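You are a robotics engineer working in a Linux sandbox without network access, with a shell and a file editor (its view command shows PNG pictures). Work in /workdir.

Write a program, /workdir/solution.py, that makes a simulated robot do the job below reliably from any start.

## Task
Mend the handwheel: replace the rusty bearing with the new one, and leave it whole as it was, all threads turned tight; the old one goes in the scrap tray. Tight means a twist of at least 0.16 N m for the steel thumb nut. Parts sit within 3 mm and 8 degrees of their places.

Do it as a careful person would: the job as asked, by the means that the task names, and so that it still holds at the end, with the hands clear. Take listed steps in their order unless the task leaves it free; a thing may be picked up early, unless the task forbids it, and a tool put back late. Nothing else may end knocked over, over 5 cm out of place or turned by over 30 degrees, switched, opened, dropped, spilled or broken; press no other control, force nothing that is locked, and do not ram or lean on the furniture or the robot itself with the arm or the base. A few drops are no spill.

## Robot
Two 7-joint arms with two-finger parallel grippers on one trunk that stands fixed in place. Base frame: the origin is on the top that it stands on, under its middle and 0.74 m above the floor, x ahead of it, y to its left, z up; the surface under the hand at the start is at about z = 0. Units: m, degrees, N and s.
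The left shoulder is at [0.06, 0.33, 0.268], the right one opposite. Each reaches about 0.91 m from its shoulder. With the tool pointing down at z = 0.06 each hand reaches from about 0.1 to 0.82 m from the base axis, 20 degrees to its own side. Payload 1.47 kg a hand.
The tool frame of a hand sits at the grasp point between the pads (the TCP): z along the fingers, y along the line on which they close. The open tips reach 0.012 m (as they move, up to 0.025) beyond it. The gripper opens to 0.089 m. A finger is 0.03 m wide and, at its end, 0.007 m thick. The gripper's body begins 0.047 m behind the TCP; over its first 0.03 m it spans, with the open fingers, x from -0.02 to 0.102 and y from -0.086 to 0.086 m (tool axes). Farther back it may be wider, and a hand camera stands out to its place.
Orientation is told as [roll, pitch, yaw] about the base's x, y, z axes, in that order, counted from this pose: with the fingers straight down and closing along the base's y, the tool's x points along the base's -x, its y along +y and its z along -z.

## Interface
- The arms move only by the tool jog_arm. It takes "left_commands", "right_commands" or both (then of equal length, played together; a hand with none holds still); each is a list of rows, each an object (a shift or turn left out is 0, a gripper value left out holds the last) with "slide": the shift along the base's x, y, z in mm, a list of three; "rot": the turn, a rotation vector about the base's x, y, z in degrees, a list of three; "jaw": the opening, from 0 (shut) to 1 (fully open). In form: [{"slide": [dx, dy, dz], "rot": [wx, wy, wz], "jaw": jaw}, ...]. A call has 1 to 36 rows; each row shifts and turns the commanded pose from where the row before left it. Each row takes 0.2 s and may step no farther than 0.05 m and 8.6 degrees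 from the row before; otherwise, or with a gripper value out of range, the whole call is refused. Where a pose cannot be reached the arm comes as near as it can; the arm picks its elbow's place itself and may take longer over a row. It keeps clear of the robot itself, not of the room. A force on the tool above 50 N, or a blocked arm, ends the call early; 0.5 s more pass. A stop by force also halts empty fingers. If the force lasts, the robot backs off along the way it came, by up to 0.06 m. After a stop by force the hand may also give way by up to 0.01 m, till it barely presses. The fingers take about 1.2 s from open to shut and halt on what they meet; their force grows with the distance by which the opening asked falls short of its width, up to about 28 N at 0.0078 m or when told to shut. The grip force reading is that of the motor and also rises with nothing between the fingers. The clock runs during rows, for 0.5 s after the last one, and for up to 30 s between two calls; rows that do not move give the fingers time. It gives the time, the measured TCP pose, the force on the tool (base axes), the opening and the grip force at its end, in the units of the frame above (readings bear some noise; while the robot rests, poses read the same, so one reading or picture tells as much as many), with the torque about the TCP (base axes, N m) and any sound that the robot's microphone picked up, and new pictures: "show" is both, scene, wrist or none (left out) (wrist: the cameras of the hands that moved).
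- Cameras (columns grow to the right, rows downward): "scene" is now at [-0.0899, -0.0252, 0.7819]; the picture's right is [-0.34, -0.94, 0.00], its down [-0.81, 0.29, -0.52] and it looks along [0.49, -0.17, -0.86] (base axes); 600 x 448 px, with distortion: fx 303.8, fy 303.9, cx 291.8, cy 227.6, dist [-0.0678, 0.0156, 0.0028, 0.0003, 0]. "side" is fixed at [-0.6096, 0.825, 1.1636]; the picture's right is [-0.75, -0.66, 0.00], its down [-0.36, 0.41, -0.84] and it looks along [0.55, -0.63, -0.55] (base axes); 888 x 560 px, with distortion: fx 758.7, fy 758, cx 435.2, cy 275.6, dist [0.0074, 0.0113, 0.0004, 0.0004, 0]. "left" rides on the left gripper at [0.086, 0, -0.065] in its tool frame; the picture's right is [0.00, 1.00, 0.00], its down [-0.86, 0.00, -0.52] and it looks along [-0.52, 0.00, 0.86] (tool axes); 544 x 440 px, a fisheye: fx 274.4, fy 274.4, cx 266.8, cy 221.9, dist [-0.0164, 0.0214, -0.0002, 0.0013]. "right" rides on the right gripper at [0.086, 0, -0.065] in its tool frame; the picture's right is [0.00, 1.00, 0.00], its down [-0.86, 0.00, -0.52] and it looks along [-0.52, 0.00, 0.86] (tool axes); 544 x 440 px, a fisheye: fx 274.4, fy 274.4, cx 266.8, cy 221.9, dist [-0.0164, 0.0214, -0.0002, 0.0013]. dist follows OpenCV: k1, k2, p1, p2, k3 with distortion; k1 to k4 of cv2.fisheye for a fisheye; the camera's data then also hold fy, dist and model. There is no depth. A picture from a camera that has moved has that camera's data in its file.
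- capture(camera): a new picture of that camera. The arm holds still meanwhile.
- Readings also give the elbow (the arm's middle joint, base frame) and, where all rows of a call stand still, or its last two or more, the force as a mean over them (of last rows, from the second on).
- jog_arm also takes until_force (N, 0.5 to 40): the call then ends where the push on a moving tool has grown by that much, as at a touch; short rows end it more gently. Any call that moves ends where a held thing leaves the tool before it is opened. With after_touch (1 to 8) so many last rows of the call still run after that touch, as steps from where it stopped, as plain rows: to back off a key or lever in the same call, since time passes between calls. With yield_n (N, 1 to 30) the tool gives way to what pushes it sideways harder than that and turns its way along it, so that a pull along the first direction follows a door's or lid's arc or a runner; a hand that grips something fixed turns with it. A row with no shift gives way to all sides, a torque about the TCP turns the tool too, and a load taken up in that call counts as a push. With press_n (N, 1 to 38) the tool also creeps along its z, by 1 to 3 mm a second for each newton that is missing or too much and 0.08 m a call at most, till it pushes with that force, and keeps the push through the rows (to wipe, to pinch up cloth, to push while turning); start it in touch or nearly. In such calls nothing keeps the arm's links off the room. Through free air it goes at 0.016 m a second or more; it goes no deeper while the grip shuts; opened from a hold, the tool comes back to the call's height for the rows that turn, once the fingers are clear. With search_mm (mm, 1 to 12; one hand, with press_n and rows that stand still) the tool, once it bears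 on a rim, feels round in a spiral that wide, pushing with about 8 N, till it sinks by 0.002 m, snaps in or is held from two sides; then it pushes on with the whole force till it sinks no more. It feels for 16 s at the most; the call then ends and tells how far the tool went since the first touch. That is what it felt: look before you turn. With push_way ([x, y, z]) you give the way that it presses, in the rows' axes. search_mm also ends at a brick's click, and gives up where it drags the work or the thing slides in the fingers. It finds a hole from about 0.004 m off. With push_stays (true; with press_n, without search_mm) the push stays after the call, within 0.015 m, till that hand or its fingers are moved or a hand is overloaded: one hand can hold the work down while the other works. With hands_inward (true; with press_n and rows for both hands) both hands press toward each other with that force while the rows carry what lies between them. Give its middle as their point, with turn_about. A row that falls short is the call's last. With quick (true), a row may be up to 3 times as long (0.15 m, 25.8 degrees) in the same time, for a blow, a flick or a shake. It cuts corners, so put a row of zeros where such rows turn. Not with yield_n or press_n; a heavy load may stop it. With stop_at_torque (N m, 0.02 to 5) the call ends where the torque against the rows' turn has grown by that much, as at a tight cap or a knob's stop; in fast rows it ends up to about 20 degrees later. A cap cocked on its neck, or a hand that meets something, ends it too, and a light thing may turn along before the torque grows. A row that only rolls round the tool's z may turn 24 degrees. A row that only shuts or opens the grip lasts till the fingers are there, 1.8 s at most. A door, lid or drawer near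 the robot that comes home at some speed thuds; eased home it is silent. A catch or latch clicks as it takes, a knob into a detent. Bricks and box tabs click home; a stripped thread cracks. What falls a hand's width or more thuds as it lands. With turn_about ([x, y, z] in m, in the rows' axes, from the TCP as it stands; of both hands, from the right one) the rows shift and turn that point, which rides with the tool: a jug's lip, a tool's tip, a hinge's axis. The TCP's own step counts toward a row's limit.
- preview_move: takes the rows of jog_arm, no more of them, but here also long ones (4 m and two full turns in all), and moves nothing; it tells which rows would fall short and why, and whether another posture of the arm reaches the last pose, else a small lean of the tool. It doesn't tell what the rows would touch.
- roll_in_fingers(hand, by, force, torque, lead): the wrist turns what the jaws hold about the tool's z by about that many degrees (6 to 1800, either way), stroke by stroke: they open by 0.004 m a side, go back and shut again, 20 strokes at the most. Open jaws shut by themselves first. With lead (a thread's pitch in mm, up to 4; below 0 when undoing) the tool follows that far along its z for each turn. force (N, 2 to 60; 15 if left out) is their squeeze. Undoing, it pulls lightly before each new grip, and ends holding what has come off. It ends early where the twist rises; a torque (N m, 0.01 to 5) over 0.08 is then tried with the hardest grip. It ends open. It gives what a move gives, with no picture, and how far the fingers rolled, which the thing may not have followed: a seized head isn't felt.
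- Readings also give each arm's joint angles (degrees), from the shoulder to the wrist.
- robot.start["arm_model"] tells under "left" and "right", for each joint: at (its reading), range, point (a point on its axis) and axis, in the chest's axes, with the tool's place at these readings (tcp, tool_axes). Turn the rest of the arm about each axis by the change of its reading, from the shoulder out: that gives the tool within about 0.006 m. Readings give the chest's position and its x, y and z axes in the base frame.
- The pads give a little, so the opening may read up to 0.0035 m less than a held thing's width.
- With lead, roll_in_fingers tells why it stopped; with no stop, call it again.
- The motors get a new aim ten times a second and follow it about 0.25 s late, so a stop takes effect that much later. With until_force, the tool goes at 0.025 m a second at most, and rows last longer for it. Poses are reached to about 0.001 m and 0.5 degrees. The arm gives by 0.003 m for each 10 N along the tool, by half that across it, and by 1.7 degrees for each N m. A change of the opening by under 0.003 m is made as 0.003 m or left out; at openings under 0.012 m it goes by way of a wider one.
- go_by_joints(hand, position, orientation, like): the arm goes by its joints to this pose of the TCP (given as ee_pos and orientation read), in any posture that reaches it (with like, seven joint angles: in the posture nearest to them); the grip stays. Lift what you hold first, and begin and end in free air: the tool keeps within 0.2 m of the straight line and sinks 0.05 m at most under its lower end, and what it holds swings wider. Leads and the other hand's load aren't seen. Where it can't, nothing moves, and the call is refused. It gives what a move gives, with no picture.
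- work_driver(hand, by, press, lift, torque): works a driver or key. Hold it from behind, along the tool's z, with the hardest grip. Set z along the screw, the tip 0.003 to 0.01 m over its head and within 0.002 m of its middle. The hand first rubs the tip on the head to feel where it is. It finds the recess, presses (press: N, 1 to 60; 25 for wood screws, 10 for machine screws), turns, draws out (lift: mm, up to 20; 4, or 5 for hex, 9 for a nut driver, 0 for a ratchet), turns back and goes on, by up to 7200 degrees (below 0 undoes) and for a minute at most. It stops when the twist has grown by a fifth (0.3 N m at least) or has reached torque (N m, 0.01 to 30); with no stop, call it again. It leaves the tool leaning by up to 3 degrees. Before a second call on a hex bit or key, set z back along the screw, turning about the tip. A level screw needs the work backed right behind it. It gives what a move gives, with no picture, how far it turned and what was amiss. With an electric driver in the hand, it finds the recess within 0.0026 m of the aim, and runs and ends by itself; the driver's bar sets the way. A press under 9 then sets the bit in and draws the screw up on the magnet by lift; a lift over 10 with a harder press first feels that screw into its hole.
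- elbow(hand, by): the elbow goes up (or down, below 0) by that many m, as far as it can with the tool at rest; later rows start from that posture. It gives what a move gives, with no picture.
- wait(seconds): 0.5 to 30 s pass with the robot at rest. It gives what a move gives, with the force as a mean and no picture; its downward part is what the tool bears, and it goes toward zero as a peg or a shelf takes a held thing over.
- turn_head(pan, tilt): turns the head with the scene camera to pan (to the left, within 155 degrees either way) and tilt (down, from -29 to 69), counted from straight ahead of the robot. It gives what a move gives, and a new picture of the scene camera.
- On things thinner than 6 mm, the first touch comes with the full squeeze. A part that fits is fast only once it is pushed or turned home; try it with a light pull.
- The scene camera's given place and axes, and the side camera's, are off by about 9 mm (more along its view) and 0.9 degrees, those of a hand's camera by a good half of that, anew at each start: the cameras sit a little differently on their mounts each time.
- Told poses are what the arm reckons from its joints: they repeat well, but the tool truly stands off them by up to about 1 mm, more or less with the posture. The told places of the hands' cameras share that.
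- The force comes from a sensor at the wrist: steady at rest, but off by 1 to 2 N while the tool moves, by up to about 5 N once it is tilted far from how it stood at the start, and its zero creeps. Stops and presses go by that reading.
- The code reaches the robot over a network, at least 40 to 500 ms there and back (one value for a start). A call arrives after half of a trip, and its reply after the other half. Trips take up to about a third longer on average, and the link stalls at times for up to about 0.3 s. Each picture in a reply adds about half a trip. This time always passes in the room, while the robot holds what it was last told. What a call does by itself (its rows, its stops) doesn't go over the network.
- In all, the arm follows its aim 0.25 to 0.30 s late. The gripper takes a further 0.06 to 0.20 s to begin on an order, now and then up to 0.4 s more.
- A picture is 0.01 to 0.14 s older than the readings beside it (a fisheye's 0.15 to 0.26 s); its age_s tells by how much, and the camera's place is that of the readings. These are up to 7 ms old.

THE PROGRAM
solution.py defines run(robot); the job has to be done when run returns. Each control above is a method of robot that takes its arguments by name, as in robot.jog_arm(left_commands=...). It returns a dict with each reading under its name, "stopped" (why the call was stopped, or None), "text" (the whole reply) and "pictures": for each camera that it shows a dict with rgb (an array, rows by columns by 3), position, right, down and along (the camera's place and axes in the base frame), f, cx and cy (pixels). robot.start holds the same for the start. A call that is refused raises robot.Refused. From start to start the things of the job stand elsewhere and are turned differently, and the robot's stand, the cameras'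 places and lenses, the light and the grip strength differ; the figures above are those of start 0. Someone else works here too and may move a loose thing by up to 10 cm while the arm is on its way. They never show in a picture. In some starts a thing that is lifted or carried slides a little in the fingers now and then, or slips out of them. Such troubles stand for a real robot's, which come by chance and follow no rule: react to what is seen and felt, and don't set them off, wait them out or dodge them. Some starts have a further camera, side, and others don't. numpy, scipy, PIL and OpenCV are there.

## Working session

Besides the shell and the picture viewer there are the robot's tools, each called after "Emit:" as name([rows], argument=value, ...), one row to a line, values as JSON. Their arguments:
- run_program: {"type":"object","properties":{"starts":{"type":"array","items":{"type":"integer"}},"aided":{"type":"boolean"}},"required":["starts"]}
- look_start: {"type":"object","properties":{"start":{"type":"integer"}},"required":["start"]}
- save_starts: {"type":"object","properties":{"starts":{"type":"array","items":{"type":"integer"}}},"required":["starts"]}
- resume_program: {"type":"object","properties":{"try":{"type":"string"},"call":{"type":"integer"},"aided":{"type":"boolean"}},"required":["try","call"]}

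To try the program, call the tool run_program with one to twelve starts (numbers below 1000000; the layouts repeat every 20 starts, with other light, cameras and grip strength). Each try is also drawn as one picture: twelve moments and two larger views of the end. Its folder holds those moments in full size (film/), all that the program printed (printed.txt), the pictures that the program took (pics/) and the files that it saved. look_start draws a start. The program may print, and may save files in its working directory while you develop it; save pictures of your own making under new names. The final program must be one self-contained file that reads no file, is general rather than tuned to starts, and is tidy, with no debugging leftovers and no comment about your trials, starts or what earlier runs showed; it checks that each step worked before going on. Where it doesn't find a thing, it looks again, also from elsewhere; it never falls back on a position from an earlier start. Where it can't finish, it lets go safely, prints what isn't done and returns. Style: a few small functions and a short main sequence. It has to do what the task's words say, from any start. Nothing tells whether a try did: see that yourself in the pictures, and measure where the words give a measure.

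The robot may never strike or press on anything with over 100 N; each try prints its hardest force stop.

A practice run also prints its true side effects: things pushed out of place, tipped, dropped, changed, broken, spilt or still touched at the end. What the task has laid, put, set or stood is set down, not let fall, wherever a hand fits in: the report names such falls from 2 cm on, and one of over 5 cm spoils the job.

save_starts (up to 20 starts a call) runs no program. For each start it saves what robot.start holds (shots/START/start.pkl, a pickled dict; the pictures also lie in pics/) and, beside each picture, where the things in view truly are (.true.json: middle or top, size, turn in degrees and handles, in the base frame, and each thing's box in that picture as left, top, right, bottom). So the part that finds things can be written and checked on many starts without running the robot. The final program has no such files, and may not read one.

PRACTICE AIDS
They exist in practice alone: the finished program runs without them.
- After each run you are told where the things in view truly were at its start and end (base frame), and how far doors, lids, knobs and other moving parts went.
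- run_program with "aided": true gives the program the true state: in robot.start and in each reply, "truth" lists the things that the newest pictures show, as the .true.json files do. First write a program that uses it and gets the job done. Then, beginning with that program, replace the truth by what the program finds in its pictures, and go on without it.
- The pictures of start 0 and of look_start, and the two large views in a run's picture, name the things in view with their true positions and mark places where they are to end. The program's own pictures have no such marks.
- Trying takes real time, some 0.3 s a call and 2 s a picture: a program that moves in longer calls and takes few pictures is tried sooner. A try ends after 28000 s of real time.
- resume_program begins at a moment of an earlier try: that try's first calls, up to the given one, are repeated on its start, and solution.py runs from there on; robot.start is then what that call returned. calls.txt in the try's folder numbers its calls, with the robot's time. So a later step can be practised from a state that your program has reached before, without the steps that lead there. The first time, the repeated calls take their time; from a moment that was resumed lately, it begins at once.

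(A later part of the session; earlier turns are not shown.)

View /workdir/v/a.png

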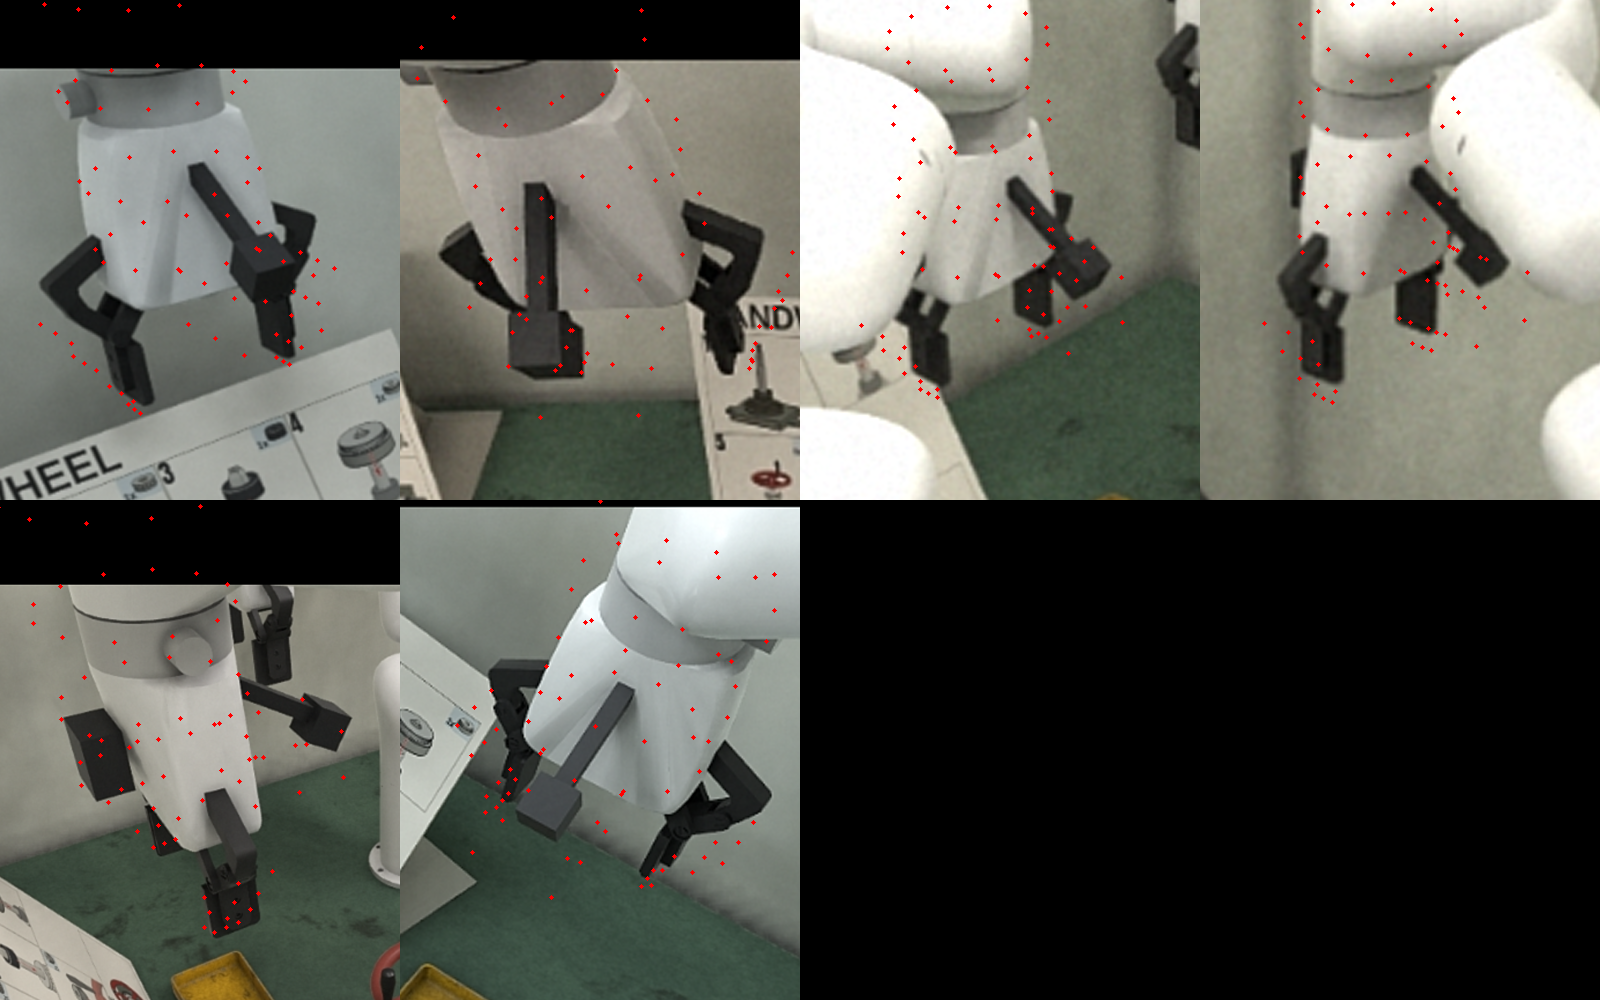

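```bash
cd /workdir && wc -l main.py dev.py && sed -n 1,330p main.py
```

```text
  764 main.py
   70 dev.py
  834 total
"""Mend the handwheel: strip the spindle, scrap the rusty bearing and build it up again on the new one.

The left arm does the work by its wrist camera, with the right arm raised out of its way.
Lengths are in m, angles in degrees and places in the base frame.
"""
from dataclasses import dataclass

import cv2
import numpy as np
from scipy.optimize import least_squares
from scipy.spatial.transform import Rotation

UP = np.array([0.0, 0.0, 1.0])
SHOULDER = np.array([0.06, 0.33, 0.268])
TRAVEL = 0.21      # height of the hand at which a carried part clears the handwheel
OVERHEAD = 0.31    # height of the hand at which it clears everything on the bench
STUD_TOP = 0.138
TRAY_FLOOR = 0.004
LEAD = 0.00125     # of the nut's thread
STROKE = 220       # turn of the wrist for each grip on the nut
TIGHT = 0.25       # N m, safely over the 0.16 asked for
LOOKOUTS = np.array([[0.30, 0.0], [0.30, -0.12], [0.34, 0.20], [0.20, -0.14], [0.38, 0.06]])
CELL = 0.0025
GRID = np.mgrid[-0.12:0.68:CELL, -0.55:0.55:CELL, 0:1][..., 0].transpose(1, 2, 0)


class Trouble(Exception):
    """A step did not work out."""


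class Slipped(Trouble):
    """A part is not in the fingers as it should be."""


class NoRoom(Trouble):
    """The hand does not fit in."""


# ---------------------------------------------------------------- the things on the bench

def ring(radius, z=0.0, tube=0.0, n=48):
    """Outline of a circle: rows of point, tangent and the signed radius of a tube round it."""
    angle = np.linspace(0, 2 * np.pi, n, endpoint=False)
    c, s, zero = np.cos(angle), np.sin(angle), np.zeros(n)
    return np.c_[radius * c, radius * s, zero + z, -s, c, zero, zero + tube]


def line(start, end, tube=0.0, n=10):
    return np.c_[np.linspace(start, end, n), np.tile(np.subtract(end, start), (n, 1)), np.full(n, tube)]


def wheel_outline():
    spokes = [heading(turn)[:, 0] for turn in (0, 120, 240)]
    return np.vstack([piece for side in (1, -1) for piece in (
        ring(0.0622, tube=side * 0.0078),
        line([0.0622, 0, 0.03], [0.0622, 0, 0.044], side * 0.007),
        *(line(0.024 * way, 0.05 * way, side * 0.006, 6) for way in spokes))])


def tray_outline():
    corners = np.array([[1, 1, 0], [-1, 1, 0], [-1, -1, 0], [1, -1, 0]]) * [0.055, 0.045, 0]
    return np.vstack([line(a, b, n=20)[2:-2] for a, b in zip(corners, np.roll(corners, 1, axis=0))])


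@dataclass(eq=False)
class Thing:
    name: str
    colour: tuple                # against the table: logs of red/green, blue/green and brightness
    face: tuple                  # inner and outer radius of its top face (the wheel: of its rim)
    radius: float
    height: float                # of that face over its foot
    seat: float = 0.0            # height of that face on the spindle
    depth: float = 0.0           # how far below that face the finger tips take it
    lean: float = 0.0            # of the hand, so that the palm stays off the spindle
    keyed: bool = False          # whether it has to go back turned as it was
    outline: np.ndarray = None   # given for things that are not round
    top: np.ndarray = None       # where the middle of that face was last known to be
    turn: float = 0.0
    first_turn: float = 0.0
    mounted: bool = False

    def __post_init__(self):
        self.round = self.outline is None
        self.width = 2 * self.radius if self.round else 0.012
        self.off_middle = 0.0 if self.round else 0.035    # the wheel is held by the crank's spoke

    def edges(self, eye):
        """The edges that show from this place, given in the thing's own axes."""
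        if not self.round:
            return self.outline
        bore = self.face[0] - 0.0005
        foot, hole = ring(self.radius, 0.0005 - self.height), ring(bore, -self.height, n=24)
        crossing = hole[:, :2] + (eye[:2] - hole[:, :2]) * self.height / (eye[2] + self.height)
        return np.vstack([ring(self.face[1]), ring(self.face[0], n=24), foot[foot[:, :2] @ eye[:2] > self.radius ** 2],
                          hole[np.linalg.norm(crossing, axis=1) < bore]])


def make_things():
    steel = (0.2, 0.15, 0.7)
    return (
        Thing("nut", steel, (0.005, 0.0154), 0.016, 0.0175, 0.145, 0.0105),
        Thing("washer", (0.4, -0.7, 0.65), (0.0051, 0.0145), 0.015, 0.005, 0.127, 0.004),
        Thing("wheel", (0.79, 0.06, -0.25), (0.056, 0.068), 0.07, 0.0168, 0.1128, 0.012, keyed=True,
              outline=wheel_outline()),
        Thing("dial", steel, (0.008, 0.0255), 0.029, 0.02, 0.096, 0.016, keyed=True),
        Thing("collar", (0.2, 0.2, -0.25), (0.0082, 0.0145), 0.015, 0.012, 0.076, 0.0075),
        Thing("rusty bearing", (0.8, -0.33, -0.5), (0.008, 0.0207), 0.021, 0.014, 0.064, 0.0065, 30),
        Thing("new bearing", steel, (0.008, 0.0205), 0.021, 0.014, 0.064, 0.0065, 30),
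        Thing("tray", (0.46, -1.0, 0.15), (0.022, 0.042), 0.068, 0.024, outline=tray_outline()))


# ---------------------------------------------------------------- seeing

def unit(v):
    return v / np.linalg.norm(v, axis=-1, keepdims=True)


def log_colour(rgb):
    r, g, b = np.moveaxis(np.log(rgb + 6), -1, 0)
    return np.stack([r - g, b - g, g], axis=-1)


def project(picture, mount, points):
    """Pixels of points in a fisheye picture; mount corrects the camera's place, axes and focal length."""
    told = np.array([picture[key] for key in ("right", "down", "along")])
    local = ((points - picture["position"]) @ told.T - mount[:3]) @ Rotation.from_rotvec(mount[3:6]).as_matrix()
    r = np.hypot(local[..., 0], local[..., 1]) + 1e-9
    angle = np.arctan2(r, local[..., 2])
    scale = (1 + mount[6]) * angle / r * np.polyval([*picture["dist"][::-1], 1], angle ** 2)
    return local[..., :2] * scale[..., None] * [picture["f"], picture["fy"]] + [picture["cx"], picture["cy"]]


class View:
    """A picture of the wrist camera."""

    def __init__(self, picture, mount):
        self.picture, self.mount = picture, mount
        self.eye = picture["position"] + mount[:3] @ [picture[key] for key in ("right", "down", "along")]
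        self.rgb = cv2.GaussianBlur(picture["rgb"].astype(np.float32), (0, 0), 0.7)
        lit = log_colour(self.rgb[self.rgb[..., 1] > 25])
        tint = lit[:, :2].max(axis=1)
        self.table = np.median(lit[tint <= np.percentile(tint, 25)], axis=0)

    def colours(self, points):
        pixels = project(self.picture, self.mount, points).astype(np.float32)
        return cv2.remap(self.rgb, pixels, None, cv2.INTER_LINEAR)

    def likeness(self, colour, points):
        """How well the points show this colour, from 0 to 1."""
        slack = [*(0.09 + 0.25 * np.abs(colour[:2])), 0.6]
        off = (log_colour(self.colours(points)) - self.table - colour) / slack
        return np.exp(-np.square(off).sum(axis=-1) ** 2)

    def contrast(self, outline, tops, frames, pixels):
        """Mean strength of the edges along an outline, for each of several poses."""
        points = tops[:, None] + outline[:, :3] @ frames.transpose(0, 2, 1)
        rays = points - self.eye
        across = unit(np.cross(outline[:, 3:6] @ frames.transpose(0, 2, 1), rays))
        step = pixels * np.linalg.norm(rays, axis=-1, keepdims=True) / self.picture["f"]
        a, b = (self.colours(points + across * (outline[:, 6:] + side * step)) for side in (1, -1))
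        return np.sqrt(np.linalg.norm(a - b, axis=-1)).mean(axis=1)

    def fit(self, thing, top, frame, spans, axes=np.eye(3), n=11):
        """Lay a thing's outline on the picture, within spans of three shifts, a pitch and a turn."""
        steps = [np.linspace(-span, span, n if span else 1) for span in spans]
        grid, best = np.stack(np.meshgrid(*steps), axis=-1).reshape(-1, 5), np.zeros(5)
        coarse = 1.5 * spans[0] / n * self.picture["f"] / np.linalg.norm(top - self.eye)
        outline = thing.edges((self.eye - top) @ frame)
        for zoom in 0.4 ** np.arange(4):
            tries = best + zoom * grid
            frames = frame @ Rotation.from_euler("YZ", tries[:, 3:], degrees=True).as_matrix()
            scores = self.contrast(outline, top + tries[:, :3] @ axes, frames, max(1, zoom * coarse))
            best = tries[scores.argmax()]
        return top + best[:3] @ axes, best[3], best[4]

    def match(self, thing, top):
        """How well a level thing at this place explains the colours there."""
        face = np.stack([top + ring(r)[:, :3] for r in np.linspace(*thing.face, 6)[1:-1]])
        beside = top + ring(thing.radius + 0.004)[None, :, :3]
        return self.likeness(thing.colour, face).mean() - self.likeness(thing.colour, beside).mean()

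    def locate(self, thing, top, turn):
        """Place and turn of a thing that lies close to the given ones, or None."""
        top, _, more = self.fit(thing, top, heading(turn), (0.008, 0.008, 0, 0, 0 if thing.round else 8), n=15)
        return (top, turn + more) if self.match(thing, top) > 0.65 else None

    def find(self, thing, z):
        """Place and turn of a thing anywhere in the picture with its face at this height, or None."""
        r = np.hypot(*np.mgrid[-32:33, -32:33]) * CELL
        face, beside = (thing.face[0] < r) & (r < thing.face[1]), abs(r - thing.radius - 0.004) < CELL
        score = cv2.filter2D(self.likeness(thing.colour, GRID + z * UP), -1, face / face.sum() - beside / beside.sum())
        top, turn = GRID.reshape(-1, 3)[score.argmax()] + z * UP, thing.turn
        if not thing.round:
            top = self.fit(thing, top, np.eye(3), (0.006, 0.006, 0, 0, 0))[0] if thing.keyed else top
            turn = self.fit(thing, top, np.eye(3), (0, 0, 0, 0, 180), n=121)[2]
        if thing.name == "wheel":
            crank = np.linspace([0.0622, 0, 0.015], [0.0622, 0, 0.048], 12)[None]
            turn = min(turn + np.array([0, 120, 240]), key=lambda t: self.colours(top + crank @ heading(t).T).mean())
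        return self.locate(thing, top, turn)


def calibrate(views, wheel, nut):
    """The camera's mount and the spindle's place, from views of the handwheel all round."""
    marks = []
    for view in views:
        rim = view.fit(wheel, wheel.top, heading(wheel.turn), (0.014, 0.014, 0.01, 0, 0))[0]
        head = view.fit(nut, rim + (nut.seat - wheel.seat) * UP, np.eye(3), (0.003, 0.003, 0, 0, 0))[0]
        for thing, top in (wheel, rim), (nut, head):
            points = ring(thing.face[1], n=8)[:, :3] if thing is wheel else np.zeros((4, 3))
            marks.append((view.picture, points + thing.seat * UP, project(view.picture, view.mount, top + points)))

    def misfit(x):
        off = [project(picture, x[:7], points + [*x[7:], 0]) - seen for picture, points, seen in marks]
        return np.r_[np.concatenate(off).ravel(), x[:7] / [0.004, 0.004, 0.004, 0.01, 0.01, 0.01, 0.01]]

    result = least_squares(misfit, np.r_[views[0].mount, wheel.top[:2]], x_scale=0.001, loss="soft_l1")
    return result.x[:7], np.r_[result.x[7:], 0], np.median(abs(result.fun))


# ---------------------------------------------------------------- moving

def heading(yaw):
    return Rotation.from_euler("z", yaw, degrees=True).as_matrix()


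def attitude(yaw, lean):
    """Axes of the tool; a lean raises its camera."""
    return Rotation.from_euler("yz", [lean, yaw], degrees=True).as_matrix() * [-1, 1, -1]


def outward(place):
    """The yaw at which the wrist is in the middle of its range, with the hand at this place."""
    return 180 + np.degrees(np.arctan2(place[..., 1] - SHOULDER[1], place[..., 0] - SHOULDER[0]))


def nearest_turn(yaw, to):
    return to + (yaw - to + 180) % 360 - 180


def tip_reach(gap):
    return np.interp(gap, [0, 0.03, 0.042, 0.058, 0.07, 0.089], [0.025, 0.0247, 0.0237, 0.0213, 0.0184, 0.012])


def rise(by):
    return {"slide": [0, 0, float(1000 * by)]}


def jaws(gap):
    return {"jaw": min(gap / 0.089, 1.0)}


def roll(by, step=22):
    n = int(np.ceil(abs(by) / step))
    return [{"rot": [0, 0, float(by / n)]}] * n


def raise_right_arm(robot):
    """Stand the right arm up over its shoulder, where its elbow is off the wall."""
    model = robot.start["arm_model"]["right"]
    joints = list(robot.start["right_joint angles"])
    joints[1], joints[3:6] = -10, (55, 0, 70)
    place, axes = np.array(model["tcp"]), np.array(model["tool_axes"])
    for point, axis, at, joint in reversed(list(zip(model["point"], model["axis"], model["at"], joints))):
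        turn = Rotation.from_rotvec(np.multiply(axis, joint - at), degrees=True)
        place, axes = turn.apply(place - point) + point, turn.apply(axes)
    angles = Rotation.from_matrix(axes.T * [-1, 1, -1]).as_euler("xyz", degrees=True)
    reply = robot.go_by_joints(hand="right", position=(place + SHOULDER[2] * UP).tolist(),
                               orientation=angles.tolist(), like=joints)
    if reply["stopped"]:
        raise Trouble(f"the right arm did not get out of the way: {reply['stopped']}")


@dataclass
class Grip:
    """How a part sits in the hand."""
    part: Thing
    point: np.ndarray    # the middle of its top face, in the tool's axes
    lean: float          # the hand's lean at which it is level
    twist: float = 0.0   # its turn less the hand's yaw

    @classmethod
    def planned(cls, part, lean=0.0):
        from_tips = np.array([-part.off_middle, 0, part.depth]) @ attitude(0, lean)
        return cls(part, tip_reach(part.width) * UP + from_tips, lean)

    def hand_for(self, top, yaw):
        return top - attitude(yaw, self.lean) @ self.point


class Hand:
    """The left hand: its readings, its moves and its camera."""

    def __init__(self, robot):
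        self.robot, self.mount, self.grip = robot, np.zeros(7), None
        self.read(robot.start)

    def read(self, reply):
        self.joints = reply["left_joint angles"]
        self.place = np.array(reply["left_ee_pos"])
        self.tilt, self.lean, yaw = reply["left_orientation"]
        self.yaw = nearest_turn(yaw, 180 + self.joints[6] - self.joints[0] - self.joints[2])
        self.axes = Rotation.from_euler("xyz", reply["left_orientation"], degrees=True).as_matrix() * [-1, 1, -1]
        self.gap, self.torque = reply["left_finger_gap"], reply["left_moment"][2]
        if self.grip and self.gap < self.grip.part.width - 0.005:
            part, self.grip = self.grip.part, None
            raise Slipped(f"the {part.name} slipped out of the fingers")
        return reply["stopped"]

    def jog(self, rows, **options):
        """Play rows; tells whether something stopped them."""
        return any(self.read(self.robot.jog_arm(left_commands=rows[i:i + 36], **options))
                   for i in range(0, len(rows), 36))

    def rows_via(self, poses, step=0.03, angle=8):
        """Rows that lead through poses of place, yaw and lean."""
        rows, at, start = [], self.place, [self.tilt, self.lean, self.yaw]
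        for place, yaw, lean in poses:
            end = np.array([0, lean, yaw])
            n = int(max(np.linalg.norm(place - at) / step, np.linalg.norm(end - start) / angle)) + 1
            way = Rotation.from_euler("xyz", np.linspace(start, end, n + 1), degrees=True)
            rows += [{"slide": (1000 * (place - at) / n).tolist(), "rot": turn.tolist()}
                     for turn in (way[1:] * way[:-1].inv()).as_rotvec(degrees=True)]
            at, start = place, end
        return rows

    def move(self, place, yaw, lean):
        """Go through free air."""
        for _ in range(2):
            stopped = self.jog(self.rows_via([(place, yaw, lean)]) + [{}])
            if not stopped and np.linalg.norm(self.place - place) < 0.004 and abs(self.yaw - yaw) < 3:
```

```bash
cd /workdir && sed -n 330,800p main.py
```

```text
            if not stopped and np.linalg.norm(self.place - place) < 0.004 and abs(self.yaw - yaw) < 3:
                return
        raise Trouble(f"the hand did not get to {place.round(3)}")

    def route(self, place, yaw, lean, z=TRAVEL):
        """Poses that lead at a safe height to over a place, if need be turning at the open middle of the bench.

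        Empty if the arm cannot follow them and then go down to that place.
        """
        z = max(z, self.place[2])
        up, hub = [(np.r_[self.place[:2], z], self.yaw, self.lean)], np.r_[LOOKOUTS[0], z]
        for via in [], [(hub, self.yaw, self.lean), (hub, yaw, lean)]:
            poses = up + via + [(np.r_[place[:2], z], yaw, lean)]
            rows = self.rows_via(poses + [(place, yaw, lean)], 0.1, 30)
            if "every row is in reach" in self.robot.preview_move(left_commands=rows)["text"]:
                return poses[int(self.place[2] > z - 0.005):]
        return []

    def travel(self, place, yaw, lean, z=TRAVEL):
        """Go over a place, and bring the elbow up again if it has swung out."""
        poses = self.route(np.r_[place[:2], z], yaw, lean, z)
        if not poses:
            raise NoRoom(f"the arm finds no way to {place.round(3)}")
        for pose in poses:
            self.move(*pose)
        if abs(self.joints[2]) > 36:
            self.read(self.robot.elbow(hand="left", by=0.2))

    def feel(self, place, force, step=0.003):
        """Go slowly, keeping the hand's attitude; tells whether it touched something first."""
        n = int(np.linalg.norm(place - self.place) / step) + 1
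        return self.jog([{"slide": (1000 * (place - self.place) / n).tolist()}] * n, until_force=force)

    def look(self):
        return View(self.robot.capture(camera="left")["pictures"]["left"], self.mount)

    def hold(self, part):
        """Shut the fingers on a part and note how it sits in them."""
        self.jog([jaws(0)])
        if abs(self.gap - part.width) > 0.003:
            raise Slipped(f"the fingers missed the {part.name}")
        self.grip = Grip(part, (part.top - self.place) @ self.axes * [1, 0, 1], self.lean, part.turn - self.yaw)

    def held_top(self):
        return self.place + self.axes @ self.grip.point

    def check_grip(self):
        """See how the part sits in the fingers now, as it may have slid."""
        view, grip, expected = self.look(), self.grip, self.held_top()
        ray, side = unit(expected - view.eye), self.axes[:, 1]
        axes = np.array([np.cross(ray, side), side, ray])
        spans = (0.006, 0.0008, 0.007, 0 if grip.part.round else 10, 0)
        top, pitch, _ = view.fit(grip.part, expected, self.axes @ attitude(0, grip.lean).T, spans, axes, n=9)
        if np.linalg.norm(axes @ (top - expected) / [0.0012, 0.002, 0.003]) > 1 or abs(pitch) > 2:
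            grip.point, grip.lean = (top - self.place) @ self.axes * [1, 0, 1], grip.lean - pitch
        return view

    def let_go(self):
        """Open the fingers, note where the part lies and rise off it."""
        part = self.grip.part
        part.top, part.turn, self.grip = self.held_top(), self.yaw + self.grip.twist, None
        self.jog([jaws(part.width + 0.012)])
        self.move(np.r_[self.place[:2], TRAVEL], self.yaw, self.lean)


# ---------------------------------------------------------------- room on the bench

def disc(middle, radius):
    return np.linalg.norm(GRID[..., :2] - middle[:2], axis=-1) < radius


def box(middle, turn, half):
    return np.all(abs((GRID[..., :2] - middle[:2]) @ heading(turn)[:2, :2]) < half, axis=-1)


def fixed_heights(views, axis, loose):
    """Heights of all that stays put: what hides the table is taken to rise like a leaning leaflet."""
    hidden = np.all([view.likeness((0, 0, 0), GRID) < 0.2 for view in views], axis=0)
    hidden = cv2.medianBlur(hidden.astype(np.uint8), 5).astype(bool)
    for thing in loose:
        hidden &= ~disc(thing.top, thing.radius + 0.012)
    hidden &= ~box([-0.02, 0], 0, [0.1, 0.06])
    stand = hidden & disc(axis, 0.1)
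    run = (hidden & ~stand).astype(float)
    for i in range(1, len(run)):
        run[i] *= run[i - 1] + 1
    heights = np.where(run > 0, 0.03 + 2.8 * CELL * run, 0.015 * stand)
    return np.max([heights, 0.1 * box([-0.025, 0], 0, [0.1, 0.045]), 0.4 * box([-0.06, 0], 0, [0.07, 0.02])], axis=0)


def hand_points(gap):
    """Points on the outside of the open hand, in the tool's axes."""
    layers = [(0.008, gap / 2 + 0.007, tip_reach(gap)), (0.015, gap / 2 + 0.013, 0), (0.015, gap / 2 + 0.03, -0.025),
              (0.02, gap / 2 + 0.042, -0.047)]
    fingers = [(i * x, j * y, z) for x, y, z in layers for i in (-1, 0, 1) for j in (-1, 1)]
    camera = [(x, y, z) for x in (0.04, 0.07, 0.102) for y in (-0.025, 0.025) for z in (-0.047, -0.08)]
    return np.vstack([fingers, camera, *(ring(0.05, z, n=12)[:, :3] for z in (-0.08, -0.12, -0.17, -0.22))])


def room(heights, points):
    """Level distance from each point to the nearest thing that reaches up to it."""
    levels = np.stack([cv2.distanceTransform((heights <= z).astype(np.uint8), cv2.DIST_L2, 5)
                       for z in np.arange(0, 0.3, 0.01)])
    cells = np.clip((points - GRID[0, 0] + [CELL / 2, CELL / 2, -0.003]) / [CELL, CELL, 0.01],
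                    0, [*np.subtract(heights.shape, 1), len(levels) - 1]).astype(int)
    return CELL * levels[cells[..., 2], cells[..., 0], cells[..., 1]]


# ---------------------------------------------------------------- the job

class Job:
    def __init__(self, robot):
        self.hand = Hand(robot)
        self.things = make_things()
        self.nut, self.washer, self.wheel, self.dial, self.collar, self.rusty, self.new, self.tray = self.things
        self.axis = self.fixed = None

    def search(self, thing, z=None, views=()):
        """Find a thing in the given views, else from one lookout after another."""
        last = LOOKOUTS[0] if thing.top is None else thing.top[:2]
        for source in [*views, *sorted(LOOKOUTS, key=lambda place: np.linalg.norm(place - last))]:
            if not isinstance(source, View):
                self.hand.travel(source, outward(source) - 90, 25, OVERHEAD)
                source = self.hand.look()
            found = source.find(thing, z or thing.height)
            if found:
                thing.top, thing.turn = found
                return
        raise Trouble(f"the {thing.name} is nowhere to be seen")

    def survey(self):
        """Find the handwheel, calibrate the camera on it and map the bench."""
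        hand, wheel, pictures = self.hand, self.wheel, []
        hand.jog([jaws(0.089)])
        self.search(wheel, wheel.seat)
        for z, swing in (OVERHEAD, -120), (OVERHEAD, -40), (OVERHEAD, 40), (OVERHEAD, 120), (0.2, 110), (0.2, 0), (0.2, -110):
            hand.move(np.r_[wheel.top[:2], z], outward(wheel.top) + swing, 0)
            pictures.append(hand.look().picture)
        for _ in range(2):
            hand.mount, self.axis, misfit = calibrate([View(p, hand.mount) for p in pictures], wheel, self.nut)
            for part in self.things[:6]:
                part.top, part.mounted = self.axis + part.seat * UP, True
        views = [View(picture, hand.mount) for picture in pictures]
        found = views[-2].locate(wheel, wheel.top, wheel.turn)
        if misfit > 1.5 or not found:
            raise Trouble("the views of the handwheel do not agree")
        wheel.turn = wheel.first_turn = found[1]
        self.search(self.tray, views=views[:4])
        self.search(self.new, views=views[:4])
        self.fixed = fixed_heights(views, self.axis, (self.tray, self.new))

    def heights(self, but, on_spindle):
        """Heights of what is in the way of the hand."""
        tray, discs = self.tray, [] if on_spindle else [(self.axis, 0.032, 0.05), (self.axis, 0.009, STUD_TOP)]
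        for part in self.things[:-1]:
            if part is not but and not (on_spindle and part.mounted):
                discs.append((part.top, part.radius, part.top[2] + (0.008 if part is self.wheel else 0)))
        if self.wheel is not but:
            crank = self.wheel.top + heading(self.wheel.turn) @ [0.0622, 0, 0.052]
            discs.append((crank, 0.01, crank[2]))
        walls = box(tray.top, tray.turn, [0.056, 0.046]) & ~box(tray.top, tray.turn, [0.049, 0.039])
        return np.max([self.fixed, tray.height * walls, *(z * disc(middle, radius) for middle, radius, z in discs)], axis=0)

    def plan(self, grip, tops, yaws=None, on_spindle=False):
        """Of these places for a part's top, the one and the yaw with most room that the arm reaches easily."""
        part, tops = grip.part, np.reshape(tops, (-1, 3))
        if yaws is None:
            options = [(top, outward(top) + swing) for top in tops for swing in range(-105, 106, 15)]
        else:
            options = [(top, nearest_turn(yaw, outward(top))) for top in tops for yaw in yaws]
        tops, yaws = (np.array(column) for column in zip(*options))
        axes = np.array([attitude(yaw, grip.lean) for yaw in yaws])
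        places = tops - axes @ grip.point
        points = places[:, None] + hand_points(part.width + 0.012) @ axes.transpose(0, 2, 1)
        if len(options) > 20:
            foot = np.vstack([ring(part.radius * share, -part.height, n=20)[:, :3] for share in (0.3, 0.65, 1)])
            points = np.hstack([points, tops[:, None] + foot])
        free = room(self.heights(part, on_spindle), points).min(axis=1)
        wrists = places - 0.247 * axes[..., 2] - SHOULDER
        near, far = np.linalg.norm(wrists, axis=1), np.linalg.norm(wrists + (TRAVEL - places[:, 2:]) * UP, axis=1)
        swings = np.radians(yaws - outward(places))
        strain = (0.1 * np.maximum(0.33 - near, 0) + np.maximum(0.25 - near, 0) + np.maximum(far - 0.66, 0)
                  + 0.001 * abs(swings) + 0.0004 * grip.lean * np.maximum(np.cos(swings), 0)
                  + 0.04 * np.linalg.norm(tops - self.axis, axis=1))
        for i in np.argsort(strain - np.minimum(free, 0.03))[:12]:
            if free[i] > CELL and self.hand.route(places[i], yaws[i], grip.lean):
                return tops[i], yaws[i]
        raise NoRoom(f"the hand finds no room for the {part.name}")

    def clear_of_stud(self, part):
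        return self.axis + (STUD_TOP + 0.012 + part.height) * UP

    def hover(self, grip, thing):
        """Come over a loose thing and see it from close by, following it if it has been moved."""
        hand = self.hand
        for _ in range(6):
            keyed = [thing.turn] if thing is self.wheel else None
            yaw = self.plan(grip, thing.top, keyed)[1]
            hand.travel(grip.hand_for(thing.top, yaw), yaw, grip.lean)
            for lift in TRAVEL - hand.place[2], 0.04:
                if lift == 0.04:
                    hand.move(grip.hand_for(thing.top, yaw) + lift * UP, yaw, grip.lean)
                view = hand.look()
                found = view.locate(thing, thing.top, thing.turn)
                if not found:
                    self.search(thing, views=[view])
                    break
                thing.top, thing.turn = found
                yaw = nearest_turn(thing.turn, yaw) if keyed else yaw
            else:
                return yaw
        raise Trouble(f"the {thing.name} is not where it seems to be")

    def reach(self, part, lean=0.0, yaw=None):
        """Bring the open fingers round a part."""
        hand, grip = self.hand, Grip.planned(part, lean)
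        hand.jog([jaws(part.width + 0.016)])
        if part.mounted:
            keyed = [yaw] if yaw is not None else [part.turn] if part is self.wheel else None
            yaw = self.plan(grip, part.top, yaws=keyed, on_spindle=True)[1]
            hand.travel(grip.hand_for(part.top, yaw), yaw, grip.lean)
            hand.move(grip.hand_for(self.clear_of_stud(part) + part.depth * UP, yaw), yaw, grip.lean)
        else:
            yaw = self.hover(grip, part)
        place = grip.hand_for(part.top, yaw)
        if not part.mounted:
            hand.move(place + (part.depth + 0.012) * UP, yaw, grip.lean)
        hand.feel(place + 0.006 * UP, 5, 0.005) or hand.feel(place, 4)
        if hand.place[2] > place[2] + 0.003:
            hand.move(np.r_[hand.place[:2], TRAVEL], yaw, grip.lean)
            raise Slipped(f"the fingers did not get round the {part.name}")

    def lift(self, part):
        """Lift the held part, feeling its way if it is on the spindle."""
        hand = self.hand
        if part.mounted:
            clear = self.clear_of_stud(part)
            if all(hand.feel(hand.place + clear - hand.held_top(), 12, 0.005) for _ in range(5)):
                raise Trouble(f"the {part.name} sticks on the spindle")
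            part.mounted = False
        hand.move(np.r_[hand.place[:2], TRAVEL], hand.yaw, hand.lean)

    def pick(self, part):
        """Take a part; one that lies too tight for a leaning hand is moved to a free spot first."""
        try:
            self.reach(part, part.lean)
        except NoRoom:
            self.reach(part)
            self.hand.hold(part)
            self.lift(part)
            self.park(part)
            self.reach(part, part.lean)
        self.hand.hold(part)
        self.lift(part)

    def lower_onto(self, top, yaw):
        """Lower the held part till it rests; tells whether it did so with its top at this place."""
        hand = self.hand
        hand.move(hand.grip.hand_for(top + 0.03 * UP, yaw), yaw, hand.grip.lean)
        touched = hand.feel(hand.grip.hand_for(top - 0.005 * UP, yaw), 3, 0.002)
        return touched and hand.held_top()[2] < top[2] + 0.005

    def park(self, part):
        """Set the held part down on a free bit of the table."""
        hand = self.hand
        region = disc(self.axis, 0.32) & (GRID[..., 0] > 0.1) & ~disc(SHOULDER * [1, -1, 1], 0.24) & ~disc(self.tray.top, 0.07)
        spots = GRID[::8, ::8][region[::8, ::8]] + part.height * UP
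        for _ in range(3):
            top, yaw = self.plan(hand.grip, spots)
            hand.travel(hand.grip.hand_for(top, yaw), yaw, hand.grip.lean)
            hand.check_grip()
            if self.lower_onto(top, yaw):
                hand.let_go()
                part.top[2] = part.height
                return
            self.fixed[disc(top, part.radius + 0.02)] += 0.03
        raise Trouble(f"the {part.name} finds no rest on the table")

    def scrap(self, part):
        """Set the held part down in the tray."""
        hand, tray = self.hand, self.tray
        for _ in range(3):
            yaw = self.plan(hand.grip, tray.top)[1]
            hand.travel(tray.top + heading(yaw) @ [0.1, 0, 0], yaw, hand.grip.lean)
            self.search(tray, views=[hand.check_grip()])
            top, yaw = self.plan(hand.grip, np.r_[tray.top[:2], TRAY_FLOOR + part.height])
            hand.travel(hand.grip.hand_for(top, yaw), yaw, hand.grip.lean)
            if self.lower_onto(top, yaw):
                hand.let_go()
                return self.check_scrapped(part)
        raise Trouble(f"the {part.name} does not go into the tray")

    def check_scrapped(self, part):
        views = [self.hand.look()]
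        self.search(self.tray, views=views)
        self.search(part, TRAY_FLOOR + part.height, views)
        if not self.in_tray(part):
            raise Slipped(f"the {part.name} lies outside the tray")

    def in_tray(self, part):
        return np.all(abs((part.top - self.tray.top) @ heading(self.tray.turn))[:2] < [0.04, 0.03])

    def thread_over(self, part, top, yaw, force):
        """Slide the held part down the spindle till its top is at this place."""
        hand = self.hand
        hand.travel(hand.grip.hand_for(top, yaw), yaw, hand.grip.lean)
        for _ in range(3):
            hand.check_grip()
            hand.move(hand.grip.hand_for(self.clear_of_stud(part), yaw), yaw, hand.grip.lean)
            hand.check_grip()
            hand.move(hand.grip.hand_for(self.clear_of_stud(part) - 0.006 * UP, yaw), yaw, hand.grip.lean)
            part.mounted = True
            for _ in range(4):
                hand.feel(hand.place + top - 0.005 * UP - hand.held_top(), force)
                if hand.held_top()[2] < top[2] + 0.004:
                    return
                hand.jog([{}] * 3, press_n=8, search_mm=4, push_way=[0, 0, -1])
            self.lift(part)
        raise Trouble(f"the {part.name} does not go onto the spindle")

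    def mount(self, part):
        """Put the held part on its seat."""
        hand, top = self.hand, self.axis + part.seat * UP
        keyed = [part.first_turn - hand.grip.twist] if part.keyed else None
        self.thread_over(part, top, self.plan(hand.grip, top, yaws=keyed, on_spindle=True)[1], 7)
        hand.let_go()
        part.top = top

    def nut_is_threaded(self):
        """Try the held nut with a light pull."""
        hand, before = self.hand, self.hand.place[2]
        hand.jog([rise(0.003), {}])
        if hand.place[2] > before + 0.001:
            return False
        hand.jog([rise(-0.003)])
        return True

    def unscrew(self, nut):
        hand, lead = self.hand, LEAD * STROKE / 360
        self.reach(nut, yaw=outward(self.axis) - STROKE / 2)
        for _ in range(20):
            nut.top = hand.place + hand.axes @ Grip.planned(nut).point
            hand.hold(nut)
            hand.jog([rise(lead)] + roll(STROKE))
            if not self.nut_is_threaded():
                return self.lift(nut)
            hand.grip = None
            hand.jog([jaws(nut.width + 0.012)] + roll(-STROKE))
        raise Trouble("the nut does not come off")

    def start_nut(self, nut):
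        """Put the held nut on the stud and turn it till its thread has caught."""
        hand, lead = self.hand, LEAD * STROKE / 360
        for _ in range(4):
            self.thread_over(nut, self.axis + (STUD_TOP - 0.003 + nut.height) * UP, outward(self.axis) + STROKE / 2, 3)
            hand.jog([rise(-0.0015)] + roll(-STROKE, 15) + [rise(0.0015 - lead)], stop_at_torque=0.1)
            if self.nut_is_threaded():
                return
            self.lift(nut)
        raise Trouble("the nut's thread does not catch")

    def tighten(self, nut):
        """Run the nut down, then turn it on in small steps till the wrist feels it tight."""
        hand, middle, seated = self.hand, outward(self.axis), False
        top, hand.grip = np.r_[self.axis[:2], hand.held_top()[2]], None
        hand.jog([jaws(nut.width + 0.012)])
        hand.move(Grip.planned(nut).hand_for(top, 0), hand.yaw, 0)
        for _ in range(20):
            hand.jog([jaws(nut.width + 0.012)] + roll(middle + (60 if seated else STROKE / 2) - hand.yaw) + [{}])
            slack = hand.torque
            hand.jog([jaws(0)])
            if not seated:
                seated = hand.jog([rise(-LEAD * STROKE / 360)] + roll(-STROKE, 15), stop_at_torque=0.08)
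                continue
            for _ in range(25):
                hand.jog(roll(-4) + [{}])
                if hand.torque - slack > TIGHT:
                    return hand.jog([jaws(nut.width + 0.012)])
            seated = False
        raise Trouble("the nut does not get tight")

    def carry(self, part, deliver, take=None):
        """Take a part and deliver it; if it gets away, find it and take it again."""
        for _ in range(5):
            try:
                (take if take and part.mounted else self.pick)(part)
                return deliver(part)
            except Slipped as trouble:
                print(trouble)
                self.hand.jog([jaws(part.width + 0.016)])
                self.recover(part)
        raise Trouble(f"the {part.name} keeps getting away")

    def recover(self, part):
        """Find a part that has got away: it is on the spindle or on the table."""
        hand, seat = self.hand, self.axis + part.seat * UP
        part.top = hand.place
        hand.travel(self.axis, outward(self.axis) - 90, 0)
        found = hand.look().locate(part, seat, part.first_turn)
        part.mounted = bool(found)
        if found:
            part.top, part.turn = seat, found[1]
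        else:
            self.search(part)

    def finish(self):
        """Leave whatever is held in a safe place and take the hand away."""
        hand = self.hand
        if hand.grip and not hand.grip.part.mounted:
            self.park(hand.grip.part)
        hand.grip = None
        hand.jog([jaws(hand.gap + 0.012)])
        hand.move(np.r_[hand.place[:2], OVERHEAD], hand.yaw, hand.lean)


def run(robot):
    job = Job(robot)
    stack = [job.washer, job.wheel, job.dial, job.collar]
    steps = [("raise the right arm", raise_right_arm, robot), ("survey the bench", job.survey),
             ("take off the nut", job.carry, job.nut, job.park, job.unscrew),
             *((f"take off the {part.name}", job.carry, part, job.park) for part in stack),
             ("scrap the rusty bearing", job.carry, job.rusty, job.scrap),
             *((f"put on the {part.name}", job.carry, part, job.mount) for part in [job.new, *stack[::-1]]),
             ("start the nut", job.carry, job.nut, job.start_nut), ("tighten the nut", job.tighten, job.nut)]
    try:
        while steps:
            _, action, *arguments = steps[0]
            action(*arguments)
            steps.pop(0)
    except (Trouble, robot.Refused) as trouble:
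        print(f"Stopped: {trouble}. Not done: {', '.join(step[0] for step in steps)}.")
    try:
        job.finish()
    except (Trouble, robot.Refused) as trouble:
        print(f"The hand could not be taken clear: {trouble}.")
```

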